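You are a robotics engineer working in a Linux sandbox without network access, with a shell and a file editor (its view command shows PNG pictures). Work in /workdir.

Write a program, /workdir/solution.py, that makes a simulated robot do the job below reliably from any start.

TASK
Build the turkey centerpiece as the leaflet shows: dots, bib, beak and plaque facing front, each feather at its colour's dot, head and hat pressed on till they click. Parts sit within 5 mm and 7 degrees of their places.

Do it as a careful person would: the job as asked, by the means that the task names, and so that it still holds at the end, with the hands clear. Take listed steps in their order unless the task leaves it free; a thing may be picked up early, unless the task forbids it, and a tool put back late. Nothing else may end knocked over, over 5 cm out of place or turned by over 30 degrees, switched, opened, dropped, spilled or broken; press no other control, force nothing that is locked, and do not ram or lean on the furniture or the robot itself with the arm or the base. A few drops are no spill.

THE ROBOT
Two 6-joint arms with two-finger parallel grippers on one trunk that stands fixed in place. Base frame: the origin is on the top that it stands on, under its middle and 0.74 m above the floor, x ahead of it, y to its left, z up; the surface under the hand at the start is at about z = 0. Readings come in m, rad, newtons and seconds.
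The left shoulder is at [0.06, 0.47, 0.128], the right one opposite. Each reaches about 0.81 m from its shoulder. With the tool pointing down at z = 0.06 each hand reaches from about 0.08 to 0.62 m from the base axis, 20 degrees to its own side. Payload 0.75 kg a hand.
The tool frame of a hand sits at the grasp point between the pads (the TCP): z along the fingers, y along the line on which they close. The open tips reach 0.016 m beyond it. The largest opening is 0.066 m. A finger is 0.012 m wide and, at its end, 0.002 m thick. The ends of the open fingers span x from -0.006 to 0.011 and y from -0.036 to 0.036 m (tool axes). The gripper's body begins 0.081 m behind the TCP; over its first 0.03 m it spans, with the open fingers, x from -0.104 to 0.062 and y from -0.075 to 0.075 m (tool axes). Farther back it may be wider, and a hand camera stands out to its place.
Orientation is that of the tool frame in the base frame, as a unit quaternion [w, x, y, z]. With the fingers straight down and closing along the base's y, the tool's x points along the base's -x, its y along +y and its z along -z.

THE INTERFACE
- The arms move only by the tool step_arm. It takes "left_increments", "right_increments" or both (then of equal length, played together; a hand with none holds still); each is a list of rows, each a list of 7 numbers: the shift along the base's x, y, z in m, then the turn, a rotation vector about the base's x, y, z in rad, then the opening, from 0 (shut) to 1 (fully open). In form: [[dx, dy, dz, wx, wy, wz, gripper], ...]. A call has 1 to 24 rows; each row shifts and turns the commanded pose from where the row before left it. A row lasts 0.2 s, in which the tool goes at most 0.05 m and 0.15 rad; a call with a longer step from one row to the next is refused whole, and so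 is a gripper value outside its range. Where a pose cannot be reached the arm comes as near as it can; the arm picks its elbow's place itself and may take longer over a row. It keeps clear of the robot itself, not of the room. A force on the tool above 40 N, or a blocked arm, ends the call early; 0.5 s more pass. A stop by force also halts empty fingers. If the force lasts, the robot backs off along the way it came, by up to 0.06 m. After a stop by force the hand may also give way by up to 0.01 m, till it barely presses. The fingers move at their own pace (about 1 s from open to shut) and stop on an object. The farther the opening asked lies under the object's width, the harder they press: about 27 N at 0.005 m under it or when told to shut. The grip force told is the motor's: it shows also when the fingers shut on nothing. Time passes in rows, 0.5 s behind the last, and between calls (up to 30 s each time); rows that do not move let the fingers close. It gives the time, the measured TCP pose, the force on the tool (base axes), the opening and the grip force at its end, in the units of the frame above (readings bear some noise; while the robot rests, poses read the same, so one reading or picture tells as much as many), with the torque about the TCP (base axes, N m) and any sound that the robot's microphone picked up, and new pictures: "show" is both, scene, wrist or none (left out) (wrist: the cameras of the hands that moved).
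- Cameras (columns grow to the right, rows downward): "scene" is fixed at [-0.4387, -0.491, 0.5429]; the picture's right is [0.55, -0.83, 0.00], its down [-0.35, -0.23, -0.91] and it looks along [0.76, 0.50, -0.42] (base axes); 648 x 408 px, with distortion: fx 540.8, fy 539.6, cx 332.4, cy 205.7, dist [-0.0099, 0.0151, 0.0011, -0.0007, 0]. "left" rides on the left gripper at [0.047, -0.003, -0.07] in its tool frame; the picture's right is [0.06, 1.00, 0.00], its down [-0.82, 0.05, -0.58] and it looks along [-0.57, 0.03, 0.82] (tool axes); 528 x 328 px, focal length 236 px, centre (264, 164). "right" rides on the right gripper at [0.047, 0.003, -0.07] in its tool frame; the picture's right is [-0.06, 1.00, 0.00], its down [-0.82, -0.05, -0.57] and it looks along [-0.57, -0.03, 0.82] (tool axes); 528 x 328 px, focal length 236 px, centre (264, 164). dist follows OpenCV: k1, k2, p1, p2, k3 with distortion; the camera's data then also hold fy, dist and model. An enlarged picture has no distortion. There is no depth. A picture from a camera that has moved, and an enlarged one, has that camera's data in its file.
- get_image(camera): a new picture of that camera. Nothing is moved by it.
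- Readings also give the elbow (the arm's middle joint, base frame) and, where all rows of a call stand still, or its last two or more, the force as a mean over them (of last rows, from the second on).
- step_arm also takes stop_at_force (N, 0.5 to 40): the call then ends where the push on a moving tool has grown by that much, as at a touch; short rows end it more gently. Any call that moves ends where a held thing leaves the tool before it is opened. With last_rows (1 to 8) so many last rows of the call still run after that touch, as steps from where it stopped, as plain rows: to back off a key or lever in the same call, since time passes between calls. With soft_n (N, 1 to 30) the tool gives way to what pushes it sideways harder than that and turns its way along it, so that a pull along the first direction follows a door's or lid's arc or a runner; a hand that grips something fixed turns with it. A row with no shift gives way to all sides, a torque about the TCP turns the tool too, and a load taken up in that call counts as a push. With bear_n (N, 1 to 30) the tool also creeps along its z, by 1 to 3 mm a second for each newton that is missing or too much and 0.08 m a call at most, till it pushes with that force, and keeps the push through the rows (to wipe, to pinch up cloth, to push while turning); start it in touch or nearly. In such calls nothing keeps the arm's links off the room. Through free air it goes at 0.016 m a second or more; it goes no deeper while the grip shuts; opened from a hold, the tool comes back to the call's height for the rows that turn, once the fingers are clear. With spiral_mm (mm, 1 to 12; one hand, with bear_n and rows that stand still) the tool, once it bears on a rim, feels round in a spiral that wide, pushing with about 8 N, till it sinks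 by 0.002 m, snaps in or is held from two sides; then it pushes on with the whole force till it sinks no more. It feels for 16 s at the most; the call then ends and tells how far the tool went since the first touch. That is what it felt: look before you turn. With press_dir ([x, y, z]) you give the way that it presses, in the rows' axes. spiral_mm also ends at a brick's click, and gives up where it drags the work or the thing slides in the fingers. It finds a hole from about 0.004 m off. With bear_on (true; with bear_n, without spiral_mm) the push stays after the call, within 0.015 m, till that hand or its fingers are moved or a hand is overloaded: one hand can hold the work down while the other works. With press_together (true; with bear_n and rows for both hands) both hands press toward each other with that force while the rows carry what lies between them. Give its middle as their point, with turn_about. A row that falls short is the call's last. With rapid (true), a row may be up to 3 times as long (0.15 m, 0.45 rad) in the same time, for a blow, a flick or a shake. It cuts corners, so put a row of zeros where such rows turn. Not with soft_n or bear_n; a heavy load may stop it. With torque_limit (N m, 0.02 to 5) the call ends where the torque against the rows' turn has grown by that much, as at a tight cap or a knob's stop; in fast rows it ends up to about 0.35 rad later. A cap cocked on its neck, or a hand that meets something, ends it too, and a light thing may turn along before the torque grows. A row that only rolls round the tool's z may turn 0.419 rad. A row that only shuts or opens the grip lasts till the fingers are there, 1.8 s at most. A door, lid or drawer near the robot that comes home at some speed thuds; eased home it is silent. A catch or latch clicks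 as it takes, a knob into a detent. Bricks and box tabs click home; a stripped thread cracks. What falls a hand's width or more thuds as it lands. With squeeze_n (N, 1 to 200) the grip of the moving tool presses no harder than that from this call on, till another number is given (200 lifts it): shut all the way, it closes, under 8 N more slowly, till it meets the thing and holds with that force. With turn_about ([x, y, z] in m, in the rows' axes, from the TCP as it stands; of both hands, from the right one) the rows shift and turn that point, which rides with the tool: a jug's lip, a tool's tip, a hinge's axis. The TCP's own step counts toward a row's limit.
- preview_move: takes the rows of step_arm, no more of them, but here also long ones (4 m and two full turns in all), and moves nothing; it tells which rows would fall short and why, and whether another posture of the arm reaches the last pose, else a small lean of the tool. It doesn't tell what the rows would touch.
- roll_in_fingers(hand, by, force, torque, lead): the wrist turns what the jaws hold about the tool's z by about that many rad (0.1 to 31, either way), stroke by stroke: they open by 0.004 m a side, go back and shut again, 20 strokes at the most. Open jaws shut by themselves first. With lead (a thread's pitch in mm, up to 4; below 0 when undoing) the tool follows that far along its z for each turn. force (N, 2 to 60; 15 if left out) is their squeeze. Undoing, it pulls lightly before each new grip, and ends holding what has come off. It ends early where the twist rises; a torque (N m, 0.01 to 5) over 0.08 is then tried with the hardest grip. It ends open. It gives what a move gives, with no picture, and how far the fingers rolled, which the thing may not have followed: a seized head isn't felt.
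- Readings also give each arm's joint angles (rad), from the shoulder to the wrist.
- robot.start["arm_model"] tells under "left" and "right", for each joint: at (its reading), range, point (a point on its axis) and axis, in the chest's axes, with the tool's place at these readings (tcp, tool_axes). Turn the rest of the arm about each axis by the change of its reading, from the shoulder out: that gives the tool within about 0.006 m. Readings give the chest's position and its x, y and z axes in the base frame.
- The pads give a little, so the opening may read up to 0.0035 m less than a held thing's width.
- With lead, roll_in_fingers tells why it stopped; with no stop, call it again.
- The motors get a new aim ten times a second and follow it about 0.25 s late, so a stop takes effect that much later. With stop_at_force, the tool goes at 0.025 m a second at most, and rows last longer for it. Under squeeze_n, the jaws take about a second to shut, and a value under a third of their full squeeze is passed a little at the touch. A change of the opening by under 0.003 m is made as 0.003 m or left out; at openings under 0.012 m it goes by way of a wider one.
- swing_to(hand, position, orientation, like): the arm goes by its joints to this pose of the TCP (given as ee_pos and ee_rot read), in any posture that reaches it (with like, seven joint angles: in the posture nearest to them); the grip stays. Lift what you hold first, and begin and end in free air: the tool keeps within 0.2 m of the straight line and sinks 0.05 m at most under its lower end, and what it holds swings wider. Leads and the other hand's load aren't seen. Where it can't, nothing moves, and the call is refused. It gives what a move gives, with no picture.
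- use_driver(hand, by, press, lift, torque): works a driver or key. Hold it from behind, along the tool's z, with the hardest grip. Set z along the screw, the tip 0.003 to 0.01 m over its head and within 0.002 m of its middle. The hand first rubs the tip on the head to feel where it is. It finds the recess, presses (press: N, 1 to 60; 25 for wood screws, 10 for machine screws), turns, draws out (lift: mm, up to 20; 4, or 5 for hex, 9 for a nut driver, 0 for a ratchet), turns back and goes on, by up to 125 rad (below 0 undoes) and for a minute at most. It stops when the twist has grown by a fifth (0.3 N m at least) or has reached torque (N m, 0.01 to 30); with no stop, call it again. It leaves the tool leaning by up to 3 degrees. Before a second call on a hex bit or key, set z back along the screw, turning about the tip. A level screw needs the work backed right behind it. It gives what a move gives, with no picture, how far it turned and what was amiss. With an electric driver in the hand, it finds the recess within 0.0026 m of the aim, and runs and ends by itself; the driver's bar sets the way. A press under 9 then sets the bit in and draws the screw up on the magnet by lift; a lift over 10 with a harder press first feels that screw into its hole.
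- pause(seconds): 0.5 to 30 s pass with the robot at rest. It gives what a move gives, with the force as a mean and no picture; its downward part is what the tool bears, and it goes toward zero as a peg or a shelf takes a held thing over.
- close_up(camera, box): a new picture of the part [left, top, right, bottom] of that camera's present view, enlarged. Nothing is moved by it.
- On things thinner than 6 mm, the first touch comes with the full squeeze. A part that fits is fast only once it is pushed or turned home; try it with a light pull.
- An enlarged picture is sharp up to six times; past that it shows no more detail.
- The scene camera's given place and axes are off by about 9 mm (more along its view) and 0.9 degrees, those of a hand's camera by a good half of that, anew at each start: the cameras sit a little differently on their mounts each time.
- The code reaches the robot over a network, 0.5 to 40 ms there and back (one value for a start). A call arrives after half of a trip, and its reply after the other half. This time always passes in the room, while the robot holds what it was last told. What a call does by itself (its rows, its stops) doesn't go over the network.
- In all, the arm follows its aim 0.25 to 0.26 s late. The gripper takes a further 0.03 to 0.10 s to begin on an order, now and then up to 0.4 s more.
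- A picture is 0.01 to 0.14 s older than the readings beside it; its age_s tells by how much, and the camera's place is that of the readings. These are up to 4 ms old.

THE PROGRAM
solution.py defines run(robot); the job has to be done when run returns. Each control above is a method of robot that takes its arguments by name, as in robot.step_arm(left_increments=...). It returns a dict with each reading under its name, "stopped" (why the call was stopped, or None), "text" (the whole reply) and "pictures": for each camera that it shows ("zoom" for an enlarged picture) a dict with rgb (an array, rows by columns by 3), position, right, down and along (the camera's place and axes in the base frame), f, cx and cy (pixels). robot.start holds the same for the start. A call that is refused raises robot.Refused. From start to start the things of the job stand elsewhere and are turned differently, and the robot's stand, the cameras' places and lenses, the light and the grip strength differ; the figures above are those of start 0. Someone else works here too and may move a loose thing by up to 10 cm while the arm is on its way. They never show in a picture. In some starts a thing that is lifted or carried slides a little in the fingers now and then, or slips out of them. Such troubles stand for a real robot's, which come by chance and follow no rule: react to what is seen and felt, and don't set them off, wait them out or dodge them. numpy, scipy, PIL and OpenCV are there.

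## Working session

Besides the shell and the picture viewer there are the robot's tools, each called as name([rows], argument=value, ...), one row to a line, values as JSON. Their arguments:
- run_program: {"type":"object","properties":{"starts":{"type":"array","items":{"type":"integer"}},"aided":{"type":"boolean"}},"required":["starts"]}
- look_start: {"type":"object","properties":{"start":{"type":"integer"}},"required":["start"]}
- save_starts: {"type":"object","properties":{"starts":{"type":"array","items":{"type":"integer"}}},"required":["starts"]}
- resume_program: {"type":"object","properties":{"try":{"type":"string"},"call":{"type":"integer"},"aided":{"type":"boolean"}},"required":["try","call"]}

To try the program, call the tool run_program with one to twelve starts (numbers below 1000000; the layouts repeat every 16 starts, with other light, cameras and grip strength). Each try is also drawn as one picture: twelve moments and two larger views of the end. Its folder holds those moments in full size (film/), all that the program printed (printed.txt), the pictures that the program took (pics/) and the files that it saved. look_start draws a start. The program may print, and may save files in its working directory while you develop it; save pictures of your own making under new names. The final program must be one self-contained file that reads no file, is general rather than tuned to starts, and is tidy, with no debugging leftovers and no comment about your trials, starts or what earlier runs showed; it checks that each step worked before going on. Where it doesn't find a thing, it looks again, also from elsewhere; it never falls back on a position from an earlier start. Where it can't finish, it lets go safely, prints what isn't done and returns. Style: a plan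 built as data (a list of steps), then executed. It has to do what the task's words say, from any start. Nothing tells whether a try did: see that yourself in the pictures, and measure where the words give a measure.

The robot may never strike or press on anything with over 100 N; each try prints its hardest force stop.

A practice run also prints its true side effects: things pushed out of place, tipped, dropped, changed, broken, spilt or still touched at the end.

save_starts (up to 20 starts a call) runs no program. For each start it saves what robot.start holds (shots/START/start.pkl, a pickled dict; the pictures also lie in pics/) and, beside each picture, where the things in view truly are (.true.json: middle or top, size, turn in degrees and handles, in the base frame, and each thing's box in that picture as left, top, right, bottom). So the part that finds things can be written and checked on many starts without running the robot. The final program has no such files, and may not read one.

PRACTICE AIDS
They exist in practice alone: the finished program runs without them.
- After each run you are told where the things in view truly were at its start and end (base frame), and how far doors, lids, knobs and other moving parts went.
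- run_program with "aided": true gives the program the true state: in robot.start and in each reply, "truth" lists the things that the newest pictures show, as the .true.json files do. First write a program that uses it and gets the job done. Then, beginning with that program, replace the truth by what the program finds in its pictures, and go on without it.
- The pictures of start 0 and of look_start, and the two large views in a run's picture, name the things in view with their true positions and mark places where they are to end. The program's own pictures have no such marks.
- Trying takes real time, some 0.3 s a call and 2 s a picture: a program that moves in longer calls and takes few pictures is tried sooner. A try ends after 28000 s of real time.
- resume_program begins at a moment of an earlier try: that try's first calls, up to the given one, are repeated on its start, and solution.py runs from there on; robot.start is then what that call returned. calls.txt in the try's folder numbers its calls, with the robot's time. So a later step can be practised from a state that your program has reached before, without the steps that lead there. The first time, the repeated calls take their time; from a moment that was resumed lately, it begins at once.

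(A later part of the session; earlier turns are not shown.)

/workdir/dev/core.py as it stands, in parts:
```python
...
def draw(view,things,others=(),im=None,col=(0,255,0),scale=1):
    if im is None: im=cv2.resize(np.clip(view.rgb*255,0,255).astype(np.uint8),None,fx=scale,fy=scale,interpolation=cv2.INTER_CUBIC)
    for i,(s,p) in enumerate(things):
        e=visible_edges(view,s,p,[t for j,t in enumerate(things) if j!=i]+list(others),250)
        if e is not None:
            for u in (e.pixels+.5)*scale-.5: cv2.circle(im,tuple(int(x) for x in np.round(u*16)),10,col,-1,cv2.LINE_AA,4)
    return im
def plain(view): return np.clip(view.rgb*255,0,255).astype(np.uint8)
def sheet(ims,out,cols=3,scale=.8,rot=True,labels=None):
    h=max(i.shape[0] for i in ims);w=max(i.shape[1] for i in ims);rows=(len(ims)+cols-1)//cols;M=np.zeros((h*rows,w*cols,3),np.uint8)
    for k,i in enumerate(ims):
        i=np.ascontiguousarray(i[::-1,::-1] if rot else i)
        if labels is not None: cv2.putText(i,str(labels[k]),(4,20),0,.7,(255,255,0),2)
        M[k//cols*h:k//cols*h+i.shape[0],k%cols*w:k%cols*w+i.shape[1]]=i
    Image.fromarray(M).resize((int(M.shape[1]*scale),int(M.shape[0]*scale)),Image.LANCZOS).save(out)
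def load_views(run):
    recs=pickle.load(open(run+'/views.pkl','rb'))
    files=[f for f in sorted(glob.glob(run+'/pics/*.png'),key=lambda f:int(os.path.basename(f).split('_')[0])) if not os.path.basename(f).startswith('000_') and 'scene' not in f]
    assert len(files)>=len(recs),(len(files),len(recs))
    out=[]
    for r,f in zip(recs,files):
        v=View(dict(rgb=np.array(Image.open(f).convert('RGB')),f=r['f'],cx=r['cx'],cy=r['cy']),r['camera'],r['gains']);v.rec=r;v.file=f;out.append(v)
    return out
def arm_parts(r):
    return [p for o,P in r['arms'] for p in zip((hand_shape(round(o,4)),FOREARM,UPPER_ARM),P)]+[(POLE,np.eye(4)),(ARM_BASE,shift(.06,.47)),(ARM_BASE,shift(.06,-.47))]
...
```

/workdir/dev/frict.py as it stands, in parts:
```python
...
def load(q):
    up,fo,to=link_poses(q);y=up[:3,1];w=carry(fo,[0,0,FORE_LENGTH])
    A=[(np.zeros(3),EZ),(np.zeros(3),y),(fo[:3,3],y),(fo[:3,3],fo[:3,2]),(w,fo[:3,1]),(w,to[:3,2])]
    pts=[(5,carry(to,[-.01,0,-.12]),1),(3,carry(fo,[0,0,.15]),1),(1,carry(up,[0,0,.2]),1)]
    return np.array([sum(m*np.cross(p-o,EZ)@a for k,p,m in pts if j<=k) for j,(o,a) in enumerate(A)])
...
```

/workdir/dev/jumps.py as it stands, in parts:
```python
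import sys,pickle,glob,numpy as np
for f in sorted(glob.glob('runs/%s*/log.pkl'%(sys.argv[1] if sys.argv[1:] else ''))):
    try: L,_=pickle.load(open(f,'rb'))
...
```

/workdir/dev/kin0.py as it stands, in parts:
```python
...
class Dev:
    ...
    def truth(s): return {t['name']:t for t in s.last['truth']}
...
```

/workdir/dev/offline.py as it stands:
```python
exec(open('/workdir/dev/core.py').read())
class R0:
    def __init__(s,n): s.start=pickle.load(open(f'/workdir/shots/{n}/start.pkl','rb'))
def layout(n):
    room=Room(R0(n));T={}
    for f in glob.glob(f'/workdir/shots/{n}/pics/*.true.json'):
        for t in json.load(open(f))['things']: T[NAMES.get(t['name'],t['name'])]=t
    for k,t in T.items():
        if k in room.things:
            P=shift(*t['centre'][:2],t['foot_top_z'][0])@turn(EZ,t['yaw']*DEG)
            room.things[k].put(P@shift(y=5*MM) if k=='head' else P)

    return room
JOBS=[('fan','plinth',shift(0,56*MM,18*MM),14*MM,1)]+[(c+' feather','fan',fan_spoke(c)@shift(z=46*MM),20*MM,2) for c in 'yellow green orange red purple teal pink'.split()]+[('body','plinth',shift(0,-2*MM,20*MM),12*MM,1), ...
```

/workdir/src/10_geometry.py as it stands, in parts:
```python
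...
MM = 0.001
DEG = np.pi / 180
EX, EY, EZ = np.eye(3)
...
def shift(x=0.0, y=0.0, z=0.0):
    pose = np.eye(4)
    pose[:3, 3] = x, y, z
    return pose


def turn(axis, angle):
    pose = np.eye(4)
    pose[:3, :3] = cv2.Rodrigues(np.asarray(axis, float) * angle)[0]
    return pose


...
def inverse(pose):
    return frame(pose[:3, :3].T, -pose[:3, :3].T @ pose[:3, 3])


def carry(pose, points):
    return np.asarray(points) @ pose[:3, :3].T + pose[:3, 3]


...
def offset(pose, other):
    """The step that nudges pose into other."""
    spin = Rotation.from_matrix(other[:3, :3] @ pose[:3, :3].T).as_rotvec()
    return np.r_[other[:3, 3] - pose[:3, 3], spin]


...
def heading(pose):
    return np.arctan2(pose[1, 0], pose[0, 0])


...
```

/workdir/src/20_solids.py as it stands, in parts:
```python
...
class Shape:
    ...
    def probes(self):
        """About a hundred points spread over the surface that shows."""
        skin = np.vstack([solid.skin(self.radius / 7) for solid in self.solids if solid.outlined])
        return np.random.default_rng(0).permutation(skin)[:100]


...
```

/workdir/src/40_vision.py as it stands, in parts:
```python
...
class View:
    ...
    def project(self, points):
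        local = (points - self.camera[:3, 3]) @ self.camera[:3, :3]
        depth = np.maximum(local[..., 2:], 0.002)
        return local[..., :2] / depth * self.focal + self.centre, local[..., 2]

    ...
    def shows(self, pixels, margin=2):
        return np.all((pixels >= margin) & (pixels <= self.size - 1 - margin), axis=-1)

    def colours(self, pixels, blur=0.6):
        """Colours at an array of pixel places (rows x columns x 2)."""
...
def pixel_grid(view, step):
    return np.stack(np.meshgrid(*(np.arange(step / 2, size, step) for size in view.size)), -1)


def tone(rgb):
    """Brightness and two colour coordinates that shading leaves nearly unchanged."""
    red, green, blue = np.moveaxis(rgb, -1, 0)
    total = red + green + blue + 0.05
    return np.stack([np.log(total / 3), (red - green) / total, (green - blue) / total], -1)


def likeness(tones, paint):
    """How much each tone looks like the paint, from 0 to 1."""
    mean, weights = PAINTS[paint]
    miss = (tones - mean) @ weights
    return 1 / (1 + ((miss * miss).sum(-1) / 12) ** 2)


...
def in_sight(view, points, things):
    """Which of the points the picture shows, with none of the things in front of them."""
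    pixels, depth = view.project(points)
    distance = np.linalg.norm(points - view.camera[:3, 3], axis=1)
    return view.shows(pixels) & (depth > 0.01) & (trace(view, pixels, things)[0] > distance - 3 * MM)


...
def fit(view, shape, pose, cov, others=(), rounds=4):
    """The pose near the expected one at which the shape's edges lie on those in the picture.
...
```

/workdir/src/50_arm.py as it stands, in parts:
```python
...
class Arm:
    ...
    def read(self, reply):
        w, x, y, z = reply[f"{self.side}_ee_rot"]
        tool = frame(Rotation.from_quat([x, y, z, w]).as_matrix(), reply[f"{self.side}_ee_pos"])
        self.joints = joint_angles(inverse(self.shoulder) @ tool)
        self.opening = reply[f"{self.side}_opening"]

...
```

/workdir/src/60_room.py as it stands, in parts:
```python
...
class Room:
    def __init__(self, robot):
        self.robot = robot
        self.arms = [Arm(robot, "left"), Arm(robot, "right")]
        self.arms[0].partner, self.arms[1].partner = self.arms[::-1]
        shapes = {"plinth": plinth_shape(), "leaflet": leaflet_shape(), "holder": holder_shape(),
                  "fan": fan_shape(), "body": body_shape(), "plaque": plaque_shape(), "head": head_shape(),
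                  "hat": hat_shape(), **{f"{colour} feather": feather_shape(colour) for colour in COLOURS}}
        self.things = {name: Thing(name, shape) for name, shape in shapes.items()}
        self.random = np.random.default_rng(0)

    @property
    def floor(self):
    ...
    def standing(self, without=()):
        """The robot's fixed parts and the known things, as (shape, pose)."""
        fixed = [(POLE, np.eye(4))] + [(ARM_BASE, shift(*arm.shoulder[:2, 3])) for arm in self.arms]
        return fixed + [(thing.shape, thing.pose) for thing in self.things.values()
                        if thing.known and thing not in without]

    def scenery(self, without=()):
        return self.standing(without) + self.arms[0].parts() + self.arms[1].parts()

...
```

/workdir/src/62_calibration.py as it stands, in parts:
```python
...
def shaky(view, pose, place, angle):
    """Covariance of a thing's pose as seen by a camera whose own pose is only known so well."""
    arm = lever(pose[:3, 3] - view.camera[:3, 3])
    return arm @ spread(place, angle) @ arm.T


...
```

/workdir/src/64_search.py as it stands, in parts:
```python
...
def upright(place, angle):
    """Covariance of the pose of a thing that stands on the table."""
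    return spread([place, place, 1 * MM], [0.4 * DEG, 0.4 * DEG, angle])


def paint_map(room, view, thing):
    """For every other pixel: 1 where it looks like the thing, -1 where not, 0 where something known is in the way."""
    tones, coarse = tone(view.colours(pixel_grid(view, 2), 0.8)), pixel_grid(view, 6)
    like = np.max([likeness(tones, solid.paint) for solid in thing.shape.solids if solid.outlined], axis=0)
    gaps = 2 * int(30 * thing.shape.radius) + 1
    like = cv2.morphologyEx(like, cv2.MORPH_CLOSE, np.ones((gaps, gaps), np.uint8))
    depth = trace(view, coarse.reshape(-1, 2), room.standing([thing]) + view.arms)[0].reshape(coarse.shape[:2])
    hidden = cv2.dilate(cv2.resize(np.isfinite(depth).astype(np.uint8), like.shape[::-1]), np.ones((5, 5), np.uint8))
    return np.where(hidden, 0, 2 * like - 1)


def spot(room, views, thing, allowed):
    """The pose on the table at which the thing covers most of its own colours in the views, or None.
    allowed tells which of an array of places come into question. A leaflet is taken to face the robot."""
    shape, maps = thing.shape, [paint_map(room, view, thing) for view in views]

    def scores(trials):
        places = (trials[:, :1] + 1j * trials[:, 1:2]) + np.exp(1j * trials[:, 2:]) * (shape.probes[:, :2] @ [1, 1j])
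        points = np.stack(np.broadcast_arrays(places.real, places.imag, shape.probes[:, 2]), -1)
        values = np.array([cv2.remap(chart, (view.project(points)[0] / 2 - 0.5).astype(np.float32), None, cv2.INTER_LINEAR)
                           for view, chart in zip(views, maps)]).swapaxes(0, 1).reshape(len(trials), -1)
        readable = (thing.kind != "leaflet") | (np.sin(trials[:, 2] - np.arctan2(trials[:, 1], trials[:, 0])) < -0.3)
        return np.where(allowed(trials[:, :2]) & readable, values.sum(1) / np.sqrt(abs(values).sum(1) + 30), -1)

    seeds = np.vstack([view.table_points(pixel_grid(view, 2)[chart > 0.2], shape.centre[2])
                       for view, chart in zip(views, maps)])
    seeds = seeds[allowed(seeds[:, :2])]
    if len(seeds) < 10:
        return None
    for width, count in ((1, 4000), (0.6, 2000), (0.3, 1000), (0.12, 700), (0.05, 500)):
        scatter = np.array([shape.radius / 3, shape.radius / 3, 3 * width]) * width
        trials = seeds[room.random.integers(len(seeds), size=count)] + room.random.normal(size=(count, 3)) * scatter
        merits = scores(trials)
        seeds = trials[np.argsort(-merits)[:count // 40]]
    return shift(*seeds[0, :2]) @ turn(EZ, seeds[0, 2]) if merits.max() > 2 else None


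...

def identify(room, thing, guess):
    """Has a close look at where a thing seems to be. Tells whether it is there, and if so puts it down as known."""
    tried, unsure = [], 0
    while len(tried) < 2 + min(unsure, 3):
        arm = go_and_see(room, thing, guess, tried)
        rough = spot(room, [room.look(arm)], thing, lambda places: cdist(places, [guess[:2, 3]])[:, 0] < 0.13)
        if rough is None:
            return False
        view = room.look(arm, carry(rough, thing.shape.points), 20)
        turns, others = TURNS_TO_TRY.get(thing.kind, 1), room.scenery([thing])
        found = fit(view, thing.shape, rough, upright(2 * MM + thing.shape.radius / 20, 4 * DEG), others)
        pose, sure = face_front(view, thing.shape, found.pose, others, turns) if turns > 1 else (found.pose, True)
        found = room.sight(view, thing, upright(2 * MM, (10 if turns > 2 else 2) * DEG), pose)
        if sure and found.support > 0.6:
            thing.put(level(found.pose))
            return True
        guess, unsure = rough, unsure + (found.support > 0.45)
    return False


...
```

View /workdir/pics/a.png

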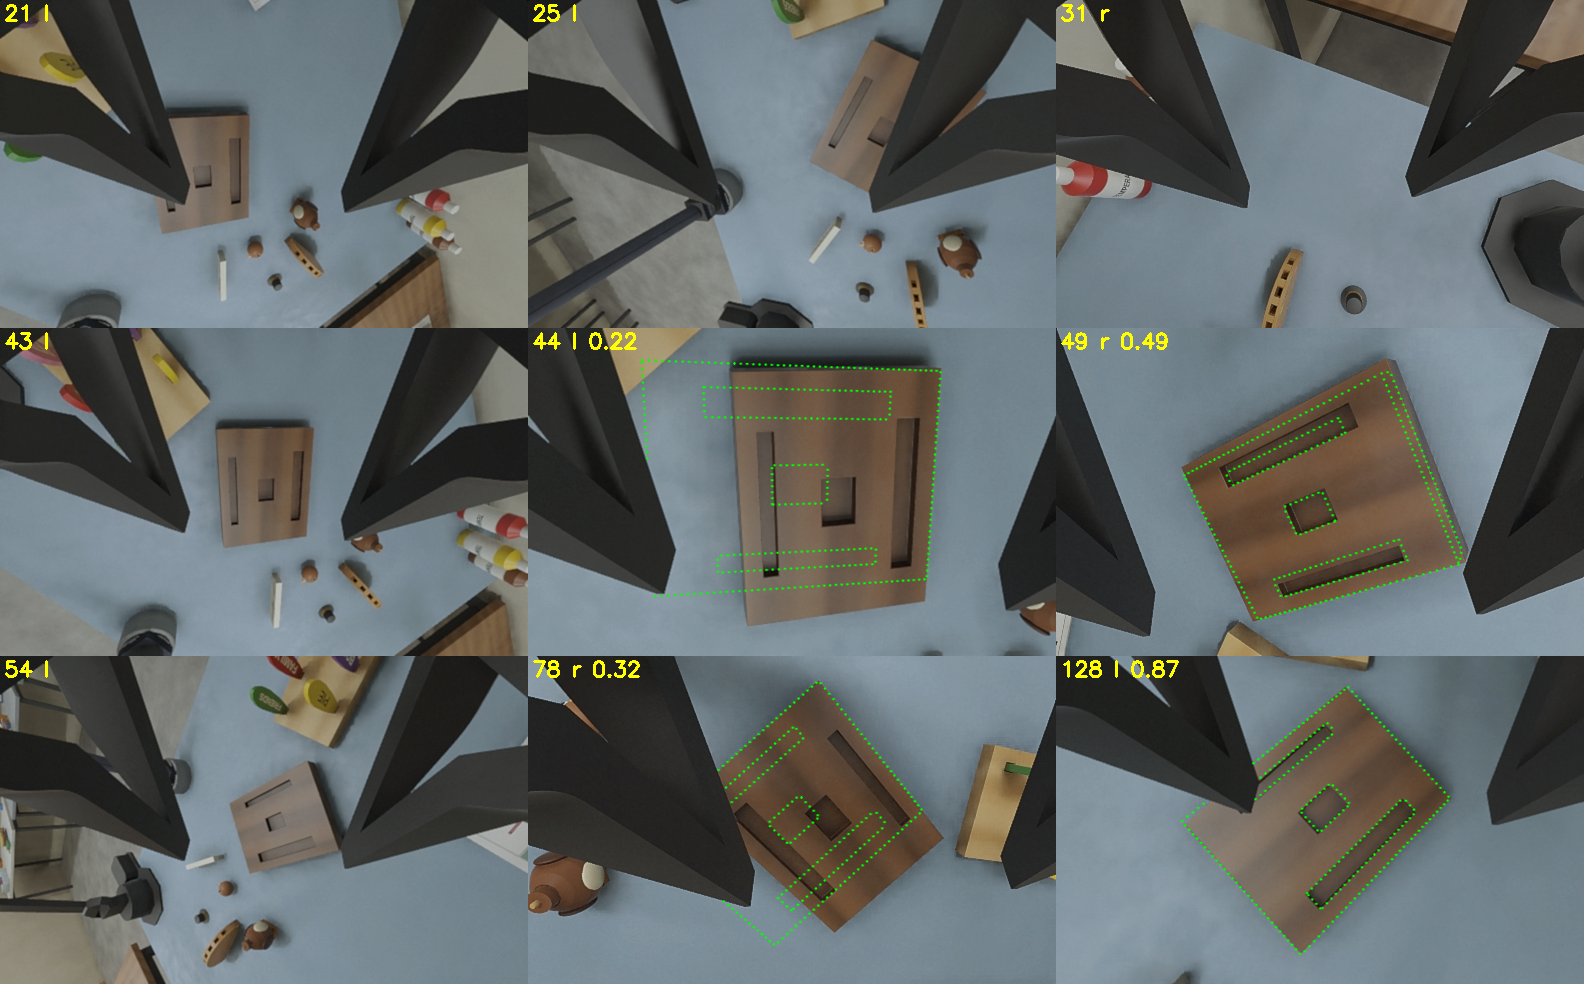

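```bash
cd /workdir && cat > dev/g1.py <<'E'
# offline test of spot/recognise on whole views of given runs
exec(open('/workdir/dev/offline.py').read())
def cases(runs,names,maxd=.55,per=3):
    for run in runs:
        n=int(run.split('start')[1])%16;room=layout(n);log,truth=pickle.load(open(run+'/log.pkl','rb'))
        TP={}
        for k,t in truth.items():
            if k in room.things:
                P=shift(*t['centre'][:2],t['foot_top_z'][0])@turn(EZ,t['yaw']*DEG);TP[k]=P@shift(y=5*MM) if k=='head' else P
        V=[v for v in load_views(run) if v.focal<260]
        for v in V: v.arms=arm_parts(v.rec)[:6]
        for name in names:
            if name not in TP: continue
            t=room.things[name];order=list(room.things);got=0
            for v in V[2:][::-1] if name!='plinth' else V[2:]:
                pts=carry(TP[name],t.shape.probes)
                oth=[(room.things[k].shape,P) for k,P in TP.items() if k!=name]
                if in_sight(v,pts,v.arms+oth).mean()<.75 or np.linalg.norm(pts.mean(0)-v.camera[:3,3])>maxd+t.shape.radius: continue
                for k,u in room.things.items():
                    u.base=None;u.local=TP[k] if k in TP and (order.index(k)<order.index(name) or (u.kind=='feather' and order.index(name)>2)) else None
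                room.scenery=lambda without=(),v=v:room.standing(without)+v.arms
                yield run,room,v,t,TP[name]
                got+=1
                if got==per: break
E
cat > /tmp/t.py <<'E'
exec(open('/workdir/dev/g1.py').read())
ims=[];lab=[]
for run,room,v,t,P in cases(['runs/020_start%d'%s for s in (1,2,5,0)],['plinth','leaflet'],per=1):
    tones=tone(v.colours(pixel_grid(v,1),.8));a=likeness(tones,t.shape.solids[0].paint);b=likeness(tones,'table')
    ims+=[plain(v),(np.dstack([a,a*0,b])*255).astype(np.uint8)]
sheet(ims,'/workdir/pics/a.png',cols=4,scale=.75)
E
python3 /tmp/t.py && ls -la pics/a.png
```

```text
-rw-r--r-- 1 agent agent 1937113 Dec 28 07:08 pics/a.png
```

View /workdir/pics/a.png

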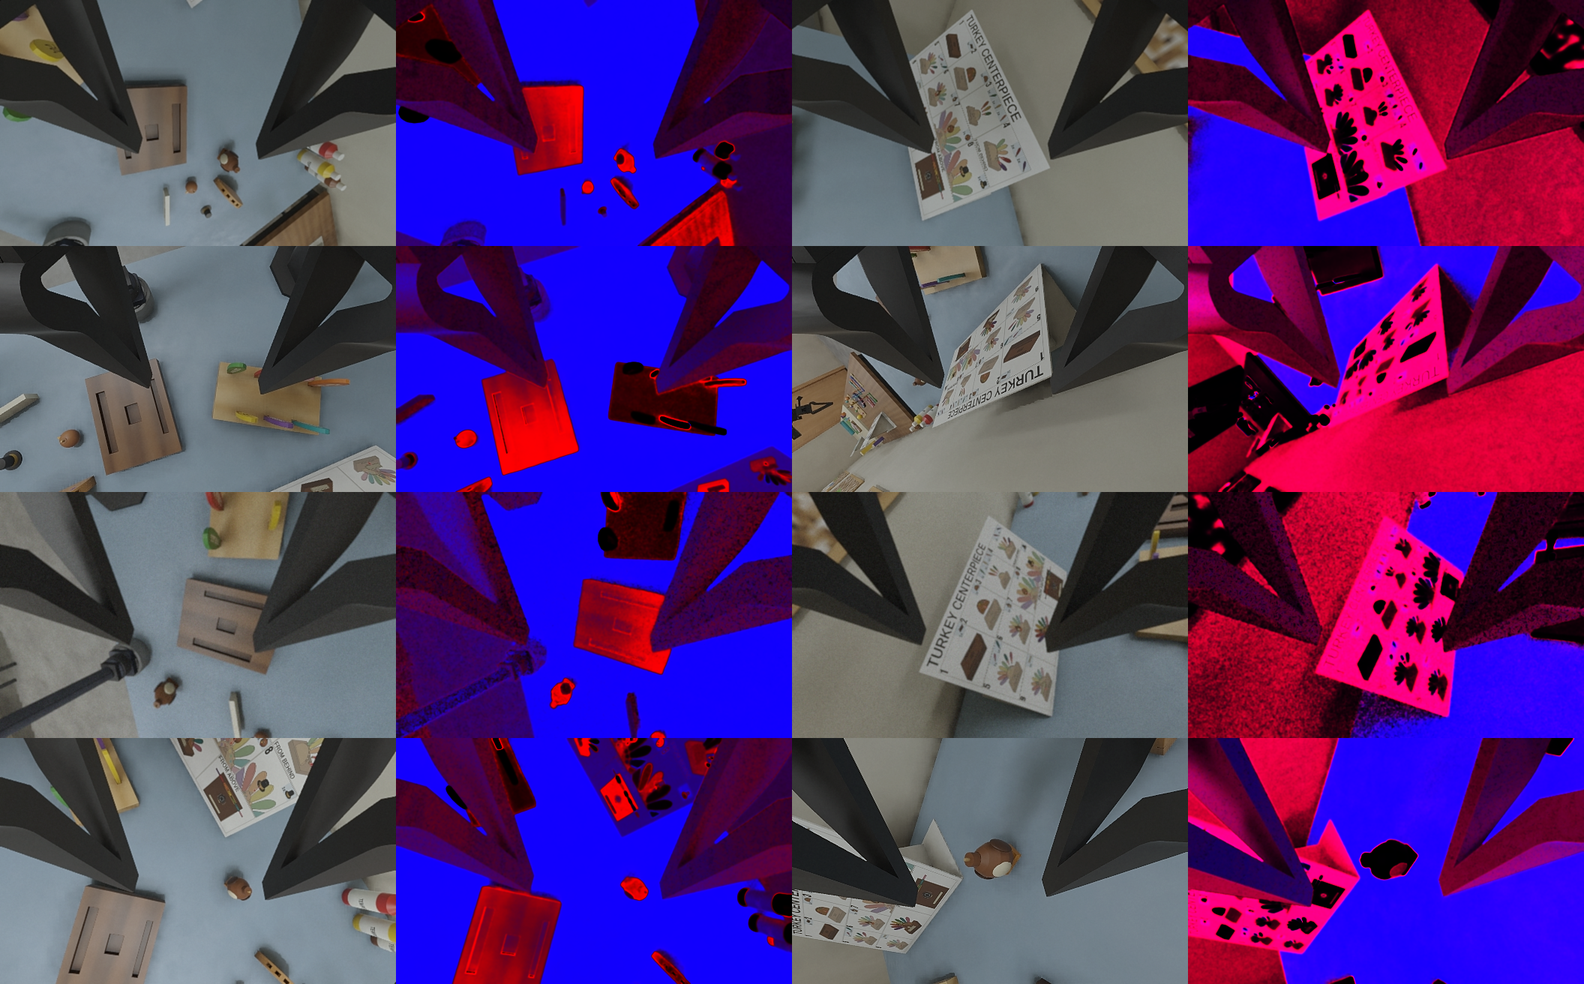

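```bash
cd /workdir && python3 - <<'E'
import sys;sys.path.insert(0,'dev');from sub import sub
sub('src/64_search.py','''    gaps = 2 * int(30 * thing.shape.radius) + 1
    like = cv2.morphologyEx(like, cv2.MORPH_CLOSE, np.ones((gaps, gaps), np.uint8))
''','''    like = like / (like + likeness(tones, "table") + 0.2)
    gaps = np.ones((2 * int(30 * thing.shape.radius) + 1,) * 2, np.uint8)
    like = cv2.morphologyEx(like, cv2.MORPH_CLOSE, gaps)
    if thing.kind == "leaflet":
        printed = cv2.morphologyEx(tones[..., 0], cv2.MORPH_BLACKHAT, np.ones((7, 7), np.uint8)) / 0.15
        like *= cv2.morphologyEx(np.clip(printed - 0.5, 0, 1), cv2.MORPH_CLOSE, gaps)
''','return np.where(hidden, 0, 2 * like - 1)','return np.where(hidden, 0, 2.5 * like - 1)',
'def identify(room','''def recognise(room, view, thing, guess):
    """The best fit of a standing thing to a whole view, anywhere near the guess; None if nothing there is like it."""
    rough = spot(room, [view], thing, lambda places: cdist(places, [guess[:2, 3]])[:, 0] < 0.13)
    if rough is None:
        return None
    doubt = upright(2 * MM + thing.shape.radius / 12, 8 * DEG) + shaky(view, rough, 1 * MM, room.camera_doubt)
    fits = [fit(view, thing.shape, rough @ turn(EZ, angle * DEG), doubt, room.scenery([thing]))
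            for angle in ((0, -15, 15, 90) if thing.kind in ("plinth", "holder", "leaflet") else (0,))]
    return max(fits, key=lambda found: found.support)


def identify(room''')
sub('src/60_room.py','        self.random = np.random.default_rng(0)\n','        self.random = np.random.default_rng(0)\n        self.camera_doubt = 2.5 * DEG\n')
E
cat > dev/g2.py <<'E'
exec(open('/workdir/dev/g1.py').read())
import collections
runs=sorted(glob.glob('runs/%s_start*'%sys.argv[1]));R=collections.defaultdict(list);rng=np.random.default_rng(1)
for run,room,v,t,P in cases(runs,sys.argv[2].split(','),per=int(sys.argv[3])):
    room.camera_doubt=(2.5 if t.kind=='plinth' else .4)*DEG
    f=recognise(room,v,t,shift(*rng.normal(size=2)*.03)@P)
    if f is None: R[t.name].append('%s:%d none'%(run[-2:],v.rec['call']));continue
    e=offset(P,f.pose);a=(e[5]/DEG+90)%180-90
    R[t.name].append('%.0f/%.0f/%.1f'%(np.linalg.norm(e[:2])/MM,a if t.kind not in('head','hat','body') else 0,f.support)+('(%s:%d)'%(run.split('start')[1],v.rec['call']) if np.linalg.norm(e[:2])>.03 else ''))
for k,r in R.items(): print(k,*r)
E
time python3 dev/g2.py 020 plinth,leaflet,holder,fan,body,plaque,head,hat 4
```

```text
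plinth 19/-0/0.5 23/-1/0.7 16/2/0.9 27/2/0.9 49/-1/0.5(1:21) 50/-2/0.5(1:43) 15/-1/0.8 41/2/0.4(1:54) 14/-0/0.6 22/2/0.8 22/2/0.8 7/0/0.6 4/-1/0.8 11/-2/0.8 9/0/0.8 7/-0/0.8 17/-2/0.6 16/2/0.8 22/1/1.0 4/-1/0.6 9/-0/0.5 7/-0/0.5 22/1/0.7 19/1/1.0 16/1/0.6 5/-0/1.0 6/-0/1.0 4/-1/0.6 26/-0/0.7 37/2/0.8(7:25) 31/-1/0.8(7:30) 7/2/1.0
leaflet 120/-24/0.5(0:123) 9/-1/0.6 9/-1/0.6 156/-66/0.6(0:107) 30/0/0.8 3/-0/0.5 2/0/0.5 140/-0/0.6(1:198) 36/1/0.5(2:299) 6/-0/0.5 4/-0/0.6 33/-0/0.6(2:275) 5/0/0.7 11/-1/0.9 33/-0/0.7(4:129) 7/-1/0.6 6/-1/0.7 32/1/0.6(4:116) 30/-2/0.6 5/-0/0.5 70/-1/0.5(5:171) 64/10/0.3(5:167) 6/0/0.7 3/-0/0.9 74/3/0.6(6:29) 111/-0/0.6(7:106)
holder 8/-1/0.8 8/2/0.8 20/-0/0.8 44/-0/0.7(1:113) 35/-0/0.7(1:92) 44/2/0.7(1:64) 44/-0/0.7(1:48) 6/0/0.8 5/0/0.8 7/-0/0.8 11/-1/0.9 1/0/0.8 2/-0/0.8 5/0/0.7 6/0/0.9 5/-0/0.8 30/0/0.9
fan 7/-1/1.0 8/-1/0.8 6/-1/0.9 7/-1/0.9 9/-0/0.8 5/0/0.9 8/0/0.9 7/0/0.9 7/-0/0.8 8/-0/0.7 7/0/0.9 6/-0/0.8 2/0/0.6 3/0/0.8 3/-0/0.9 5/0/0.9 5/-1/0.8 2/-1/0.9 6/-1/0.9 8/-1/0.7 6/-1/1.0 9/-0/0.7 6/-0/0.9 3/-1/0.9 8/-0/0.9 5/-0/0.7 6/-1/0.9 4/-1/0.9 3/-0/0.9 1/-0/0.8 6/-1/0.9 2/-0/0.8
body 6/0/0.5 4/0/0.8 6/0/0.8 6/0/0.6 9/0/0.8 5/0/0.8 8/0/0.8 4/0/0.6 7/0/0.7 9/0/0.5 8/0/0.5 8/0/0.8 3/0/0.5 5/0/0.4 2/0/0.7 4/0/0.5 8/0/0.5 2/0/0.5 2/0/0.8 2/0/0.8 2/0/0.5 3/0/0.7 1/0/0.8 3/0/0.6 3/0/0.8 2/0/0.4 10/0/0.3 5/0/0.6 4/0/0.5 3/0/0.7 2/0/0.7
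plaque 4/-1/1.0 4/-1/1.0 4/-1/0.9 4/-1/1.0 5/0/1.0 4/0/0.9 4/0/1.0 5/0/1.0 5/0/0.9 6/0/1.0 6/0/1.0 5/0/1.0 2/-1/1.0 4/-0/0.9 4/-1/1.0 6/-0/1.0 4/0/1.0 4/0/1.0 5/-0/1.0 2/5/1.0 2/0/1.0 2/0/1.0 1/-0/1.0 2/0/1.0 2/0/1.0 3/0/1.0 8/-1/0.8 7/1/1.0 4/-0/1.0 4/0/0.9 3/-0/0.8 6/3/1.0
head 6/0/0.8 4/0/0.8 4/0/0.9 4/0/0.8 5/0/0.9 2/0/0.9 6/0/0.8 3/0/0.9 6/0/0.7 6/0/0.7 7/0/0.9 6/0/0.8 4/0/0.8 5/0/0.8 3/0/0.7 4/0/0.8 5/0/0.8 2/0/0.9 7/0/0.8 8/0/0.8 4/0/0.9 3/0/0.8 5/0/0.8 3/0/0.9 4/0/0.8 8/0/0.8 2/0/0.7 3/0/0.8 3/0/0.8 3/0/0.8 3/0/0.9 9/0/0.9
hat 8/0/0.9 9/0/0.9 6/0/0.8 7/0/0.8 9/0/0.9 7/0/0.9 5/0/0.9 8/0/0.9 6/0/0.9 7/0/0.9 5/0/0.9 7/0/0.9 1/0/0.9 3/0/0.9 4/0/0.8 3/0/0.8 8/0/0.9 6/0/0.9 10/0/0.9 5/0/0.8 3/0/0.9 1/0/0.8 6/0/0.8 4/0/0.7 6/0/0.8 11/0/0.9 5/0/0.7 5/0/0.8 1/0/0.9 3/0/0.9 6/0/0.9 9/0/1.0
real	0m36.530s
user	1m6.585s
sys	0m0.607s
```

```bash
cd /workdir && cat > /tmp/t.py <<'E'
exec(open('/workdir/dev/g1.py').read())
ims=[];lab=[];rng=np.random.default_rng(1)
for run,room,v,t,P in cases(sorted(glob.glob('runs/020_start*')),['leaflet'],per=4):
    room.camera_doubt=.4*DEG
    g=shift(*rng.normal(size=2)*.03)@P
    f=recognise(room,v,t,g);e=offset(P,f.pose)
    if np.linalg.norm(e[:2])<.025 or len(ims)>=16: continue
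    r=spot(room,[v],t,lambda places: cdist(places, [g[:2, 3]])[:, 0] < 0.13)
    m=cv2.resize(paint_map(room,v,t),(528,328));m=np.dstack([np.clip(m*100+128,0,255).astype(np.uint8)]*3)
    ims+=[draw(v,[(t.shape,f.pose)],v.arms),draw(v,[(t.shape,r)],v.arms,m,(255,0,0))]
sheet(ims,'/workdir/pics/a.png',cols=4,scale=.75)
E
python3 /tmp/t.py && ls -la pics/a.png
```

```text
-rw-r--r-- 1 agent agent 1241834 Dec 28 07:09 pics/a.png
```

View /workdir/pics/a.png

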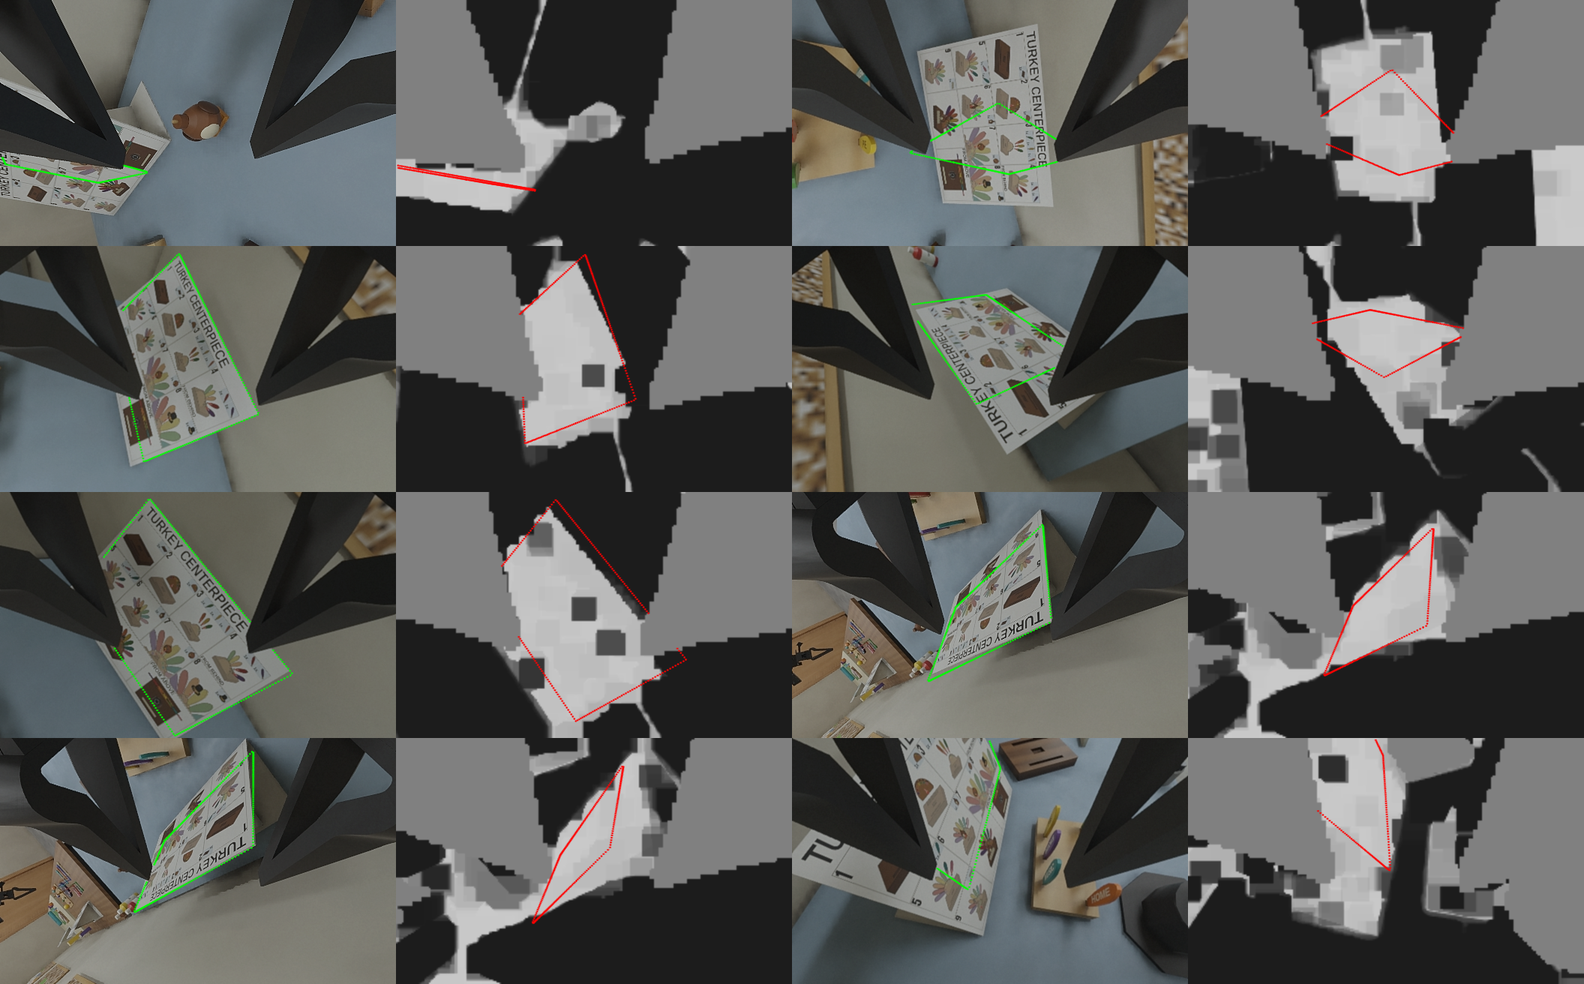

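```bash
cd /workdir && python3 - <<'E'
import sys;sys.path.insert(0,'dev');from sub import sub
sub('src/64_search.py','''        values = np.array([cv2.remap(chart, (view.project(points)[0] / 2 - 0.5).astype(np.float32), None, cv2.INTER_LINEAR)
                           for view, chart in zip(views, maps)]).swapaxes(0, 1).reshape(len(trials), -1)
''','''        values = np.hstack([covered(chart, view.project(points)[0]) for view, chart in zip(views, maps)])
''','def spot(room','''def covered(chart, pixels):
    """The paint map's values at each row of pixels, weighted by the area over which the row spreads."""
    x, y = np.moveaxis(pixels - pixels.mean(1, keepdims=True), -1, 0)
    area = np.sqrt(np.maximum(x.var(1) * y.var(1) - (x * y).mean(1) ** 2, 0))
    values = cv2.remap(chart, (pixels / 2 - 0.5).astype(np.float32), None, cv2.INTER_LINEAR)
    return values * np.minimum(area, 8000)[:, None] / 100


def spot(room''','np.sqrt(abs(values).sum(1) + 30), -1)','(abs(values).sum(1) + 10) ** 0.3, -1)')
E
time python3 dev/g2.py 020 plinth,leaflet,holder,fan,body,plaque,head,hat 4
```

```text
plinth 19/-0/0.5 23/-1/0.7 16/2/0.9 27/2/0.9 49/-1/0.5(1:21) 51/-2/0.5(1:43) 15/-0/0.9 41/2/0.4(1:54) 14/-0/0.6 22/2/0.8 22/2/0.8 7/0/0.6 4/-1/0.8 11/-2/0.8 9/0/0.8 7/-0/0.8 17/-2/0.8 16/2/0.8 22/2/0.8 4/-1/0.6 10/0/0.7 7/-0/0.5 22/1/0.7 19/1/1.0 16/1/0.6 5/-0/1.0 6/-0/1.0 4/-1/0.6 26/-0/0.7 37/2/0.8(7:25) 31/-1/0.8(7:30) 7/2/1.0
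leaflet 12/-0/0.6 122/-1/0.6(0:111) 9/-1/0.6 152/-33/0.4(0:107) 30/0/0.8 32/-2/0.6(1:204) 31/-2/0.7(1:201) 32/0/0.6(1:198) 53/-0/0.4(2:299) 3/0/0.5 204/-0/0.5(2:281) 165/-1/0.6(2:275) 5/0/0.7 11/-1/0.9 10/-1/0.6 122/-1/0.6(4:125) 123/-1/0.6(4:122) 10/-1/0.5 30/-2/0.6 76/-0/0.5(5:174) 4/0/0.5 121/-0/0.7(5:167) 130/0/0.5(6:112) 3/-0/0.9 21/4/0.6 6/-0/0.6
holder 8/-1/0.8 8/2/0.8 20/-0/0.8 44/-0/0.7(1:113) 35/-0/0.7(1:92) 44/2/0.7(1:64) 43/-0/0.7(1:48) 6/0/0.8 5/0/0.8 7/-0/0.8 11/-1/0.9 1/0/0.8 2/-1/0.8 5/0/0.7 6/0/0.9 5/-0/0.8 30/0/0.9
fan 6/-1/0.8 8/-1/0.6 6/-1/0.9 7/-1/0.9 9/-0/0.8 27/1/0.7 8/0/0.7 7/0/0.7 7/-0/0.7 8/-0/0.7 7/0/0.9 6/-0/0.8 2/0/0.6 3/0/0.8 3/-0/0.7 5/0/0.7 5/-1/0.8 2/-1/0.9 6/-1/0.9 7/-1/0.6 6/-1/1.0 9/-0/0.7 6/-0/0.7 3/-1/0.9 8/-0/0.9 5/-0/0.7 6/-1/0.9 4/-1/0.7 3/-0/0.9 1/-0/0.8 107/-21/0.3(7:123) 2/-0/0.8
body 7/0/0.4 4/0/0.8 6/0/0.8 6/0/0.6 9/0/0.8 5/0/0.8 8/0/0.8 4/0/0.8 7/0/0.8 9/0/0.5 8/0/0.5 8/0/0.7 2/0/0.8 3/0/0.8 2/0/0.7 3/0/0.7 12/0/0.7 2/0/0.5 2/0/0.5 2/0/0.5 3/0/0.5 3/0/0.7 1/0/0.6 2/0/0.8 3/0/0.7 1/0/0.4 7/0/0.4 7/0/0.8 3/0/0.6 5/0/0.8 2/0/0.8
plaque 4/-1/1.0 4/-1/1.0 4/-1/0.9 4/-1/1.0 5/0/1.0 4/0/0.9 4/0/1.0 5/0/1.0 6/0/0.9 6/0/1.0 6/0/1.0 5/0/1.0 2/-1/1.0 4/-0/0.9 5/-1/1.0 6/-0/1.0 4/0/1.0 4/0/1.0 5/-0/1.0 2/5/1.0 2/0/1.0 2/0/1.0 1/-0/1.0 1/0/1.0 3/0/1.0 3/0/1.0 2/-1/0.9 7/1/1.0 4/-0/1.0 4/0/0.9 2/-1/0.9 6/3/1.0
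head 6/0/0.8 4/0/0.8 4/0/0.9 4/0/0.8 4/0/0.9 2/0/0.5 6/0/0.8 3/0/0.8 6/0/0.7 6/0/0.6 7/0/0.9 6/0/0.8 4/0/0.8 5/0/0.6 3/0/0.7 4/0/0.8 5/0/0.8 2/0/0.5 7/0/0.8 6/0/0.6 4/0/0.4 3/0/0.8 5/0/0.8 3/0/0.9 4/0/0.8 8/0/0.8 3/0/0.7 3/0/0.8 2/0/0.6 2/0/0.8 3/0/0.9 9/0/0.9
hat 8/0/1.0 9/0/0.9 6/0/0.8 7/0/0.8 9/0/0.9 7/0/0.9 5/0/0.9 8/0/0.9 6/0/0.9 7/0/0.9 5/0/0.9 7/0/0.9 1/0/0.9 3/0/0.9 4/0/0.7 3/0/0.8 8/0/0.9 6/0/0.9 10/0/0.9 5/0/0.8 3/0/0.9 1/0/0.8 6/0/0.8 4/0/0.7 6/0/0.8 11/0/0.9 5/0/0.7 5/0/0.8 1/0/0.9 3/0/0.9 6/0/0.9 9/0/1.0
real	0m40.971s
user	1m14.582s
sys	0m0.497s
```

```bash
cd /workdir && cat > /tmp/t.py <<'E'
exec(open('/workdir/dev/g1.py').read())
import re
for run in sorted(glob.glob('runs/020_start*')):
    run_,room,v,t,P=next(cases([run],['leaflet'],maxd=2),None) or (None,)*5
    if room is None: print(run,'none');continue
    txt=open(run+'/dev.txt').read();last=max(int(m) for m in re.findall(r'\[(\d+)\]    sight plinth',txt))
    V=[v for v in load_views(run) if v.focal<260 and v.rec['call']>last]
    for v in V: v.arms=arm_parts(v.rec)[:6]
    out=[]
    for vs in (V[:8],V[:9],V[8:10],V[:10]):
        r=spot(room,vs,t,on_table)
        if r is None: out.append('none');continue
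        e=inverse(P)@r;out.append('%.0f,%.0f/%.0f'%(*e[:2,3]/MM,heading(e)/DEG))
    print(run,*out,[round(in_sight(v,carry(P,t.shape.probes),v.arms).mean(),1) for v in V[:10]])
E
python3 /tmp/t.py
```

```text
runs/020_start0 -42,57/-11 -6,42/-4 -196,-45/34 9,52/2 [np.float64(0.1), np.float64(0.4), np.float64(0.6), np.float64(0.2), np.float64(0.0), np.float64(0.0), np.float64(0.0), np.float64(0.2), np.float64(1.0), np.float64(0.9)]
runs/020_start1 15,34/4 6,59/-2 -1,65/-1 -3,65/-1 [np.float64(0.4), np.float64(0.0), np.float64(0.0), np.float64(0.4), np.float64(0.0), np.float64(0.0), np.float64(0.0), np.float64(0.0), np.float64(0.8), np.float64(0.8)]
runs/020_start2 -15,42/-4 13,41/6 -6,48/-0 11,45/7 [np.float64(0.1), np.float64(0.7), np.float64(0.6), np.float64(0.0), np.float64(0.1), np.float64(0.0), np.float64(0.1), np.float64(0.1), np.float64(1.0), np.float64(1.0)]
runs/020_start3 -24,82/-14 -23,84/-14 8,37/15 -21,82/-15 [np.float64(0.1), np.float64(0.7), np.float64(0.5), np.float64(0.1), np.float64(0.0), np.float64(0.0), np.float64(0.0), np.float64(0.2), np.float64(1.0), np.float64(0.4)]
runs/020_start4 -10,60/13 -9,60/13 -8,55/-8 -9,60/-6 [np.float64(0.3), np.float64(0.5), np.float64(0.0), np.float64(0.3), np.float64(0.1), np.float64(0.0), np.float64(0.0), np.float64(0.1), np.float64(1.0), np.float64(0.9)]
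runs/020_start5 -65,23/6 -65,21/4 none -29,20/5 [np.float64(0.1), np.float64(0.5), np.float64(0.0), np.float64(0.0), np.float64(0.0), np.float64(0.0), np.float64(0.0), np.float64(0.2), np.float64(0.0), np.float64(0.0)]
runs/020_start6 -24,67/-12 -16,54/-4 -199,10/10 -11,69/-8 [np.float64(0.1), np.float64(0.8), np.float64(0.3), np.float64(0.2), np.float64(0.0), np.float64(0.0), np.float64(0.0), np.float64(0.1), np.float64(1.0), np.float64(0.0)]
runs/020_start7 -21,108/-24 -4,50/12 6,45/6 -5,51/12 [np.float64(0.3), np.float64(0.7), np.float64(0.0), np.float64(0.2), np.float64(0.0), np.float64(0.0), np.float64(0.2), np.float64(0.1), np.float64(1.0), np.float64(0.1)]
```

```bash
cd /workdir && python3 - <<'E'
import sys;sys.path.insert(0,'dev');from sub import sub
sub('src/20_solids.py','''        """About a hundred points spread over the surface that shows."""
        skin = np.vstack([solid.skin(self.radius / 7) for solid in self.solids if solid.outlined])
        return np.random.default_rng(0).permutation(skin)[:100]
''','''        """Points spread evenly just under the surface that shows."""
        skin = np.vstack([solid.skin(self.radius / 20) for solid in self.solids if solid.outlined])
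        return np.random.default_rng(0).permutation(0.92 * skin + 0.08 * skin.mean(0))[:150]
''')
E
python3 /tmp/t.py | cut -d'[' -f1;time python3 dev/g2.py 020 leaflet,fan,plaque 4
```

```text
runs/020_start0 -1,16/-2 -5,18/-2 -1,39/-2 -6,19/-1 
runs/020_start1 -5,16/1 -2,14/2 14,51/-11 -2,14/2 
runs/020_start2 -8,29/1 -5,26/-1 -12,38/1 -9,29/1 
runs/020_start3 -3,61/2 -5,62/4 -10,27/0 -3,60/2 
runs/020_start4 7,61/2 8,61/2 5,41/2 5,54/4 
runs/020_start5 19,65/-14 21,65/-14 none 20,66/-13 
runs/020_start6 -5,28/-5 -7,25/-4 -4,55/-4 -7,22/-5 
runs/020_start7 -56,12/-1 -57,12/-0 -6,36/-2 11,84/-16 
leaflet 17/-1/0.5 9/-1/0.6 9/-1/0.6 12/-0/0.6 30/0/0.8(1:208) 4/-0/0.5 2/-0/0.6 41/-2/0.6(1:198) 87/-1/0.5(2:299) 3/0/0.5 114/-0/0.6(2:288) 115/-0/0.6(2:287) 4/0/0.6 11/-1/0.9 34/-0/0.7(4:129) 124/-1/0.6(4:125) 118/-1/0.6(4:122) 6/-1/0.7 30/-2/0.6(5:177) 5/-0/0.6 4/0/0.5 40/0/0.6(5:167) 5/0/0.7 3/0/0.9 21/4/0.6 6/-0/0.6 120/-31/0.3(7:89) 8/-10/0.6
fan 7/-1/0.9 8/-1/0.8 6/-1/0.9 7/-1/0.7 9/-1/0.6 5/0/0.9 8/0/0.9 7/0/0.7 7/-0/0.7 8/-0/0.7 7/0/0.9 6/-0/0.8 2/0/0.6 3/0/0.7 3/-0/0.7 6/0/0.9 5/-0/0.7 2/-1/0.9 6/-1/0.7 6/-1/0.6 6/-0/0.8 9/0/0.6 6/-0/0.7 3/-1/0.9 8/-0/0.7 5/-0/0.7 6/-1/0.9 4/-1/0.7 3/-0/0.9 1/-0/0.8 112/-21/0.3(7:123) 2/-0/0.7
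plaque 4/-1/1.0 4/-1/1.0 4/-1/0.9 4/-1/1.0 5/0/1.0 4/0/0.9 4/0/1.0 5/0/1.0 6/-0/0.9 7/0/1.0 6/0/1.0 5/0/0.9 2/-1/1.0 4/-0/0.9 4/-1/1.0 7/-0/1.0 4/0/1.0 4/0/1.0 5/-0/1.0 2/5/1.0 2/0/1.0 2/0/1.0 1/-0/1.0 2/0/1.0 3/0/1.0 3/0/1.0 3/0/1.0 4/-1/0.9 4/-0/1.0 4/0/0.9 2/-0/0.9 6/3/1.0
real	0m18.796s
user	0m30.982s
sys	0m0.541s
```

```bash
cd /workdir && cat > /tmp/t2.py <<'E'
exec(open('/workdir/dev/g1.py').read())
ims=[];lab=[];rng=np.random.default_rng(1)
for run,room,v,t,P in cases(sorted(glob.glob('runs/020_start*')),['leaflet'],per=4):
    room.camera_doubt=.4*DEG
    g=shift(*rng.normal(size=2)*.03)@P
    f=recognise(room,v,t,g);e=offset(P,f.pose)
    if np.linalg.norm(e[:2])<.033 or len(ims)>=16: continue
    r=spot(room,[v],t,lambda places: cdist(places, [g[:2, 3]])[:, 0] < 0.13)
    m=cv2.resize(paint_map(room,v,t),(528,328));m=np.dstack([np.clip(m*100+128,0,255).astype(np.uint8)]*3)
    for u in v.project(carry(r,t.shape.probes))[0]: cv2.circle(m,tuple(int(x) for x in u),1,(255,0,0),-1)
    ims+=[draw(v,[(t.shape,P)],v.arms,draw(v,[(t.shape,f.pose)],v.arms),(255,0,255)),draw(v,[(t.shape,r)],v.arms,m,(255,0,0))]
sheet(ims,'/workdir/pics/a.png',cols=4,scale=.75)
E
python3 /tmp/t2.py && ls -la pics/a.png
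```

```text
-rw-r--r-- 1 agent agent 1460956 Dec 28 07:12 pics/a.png
```

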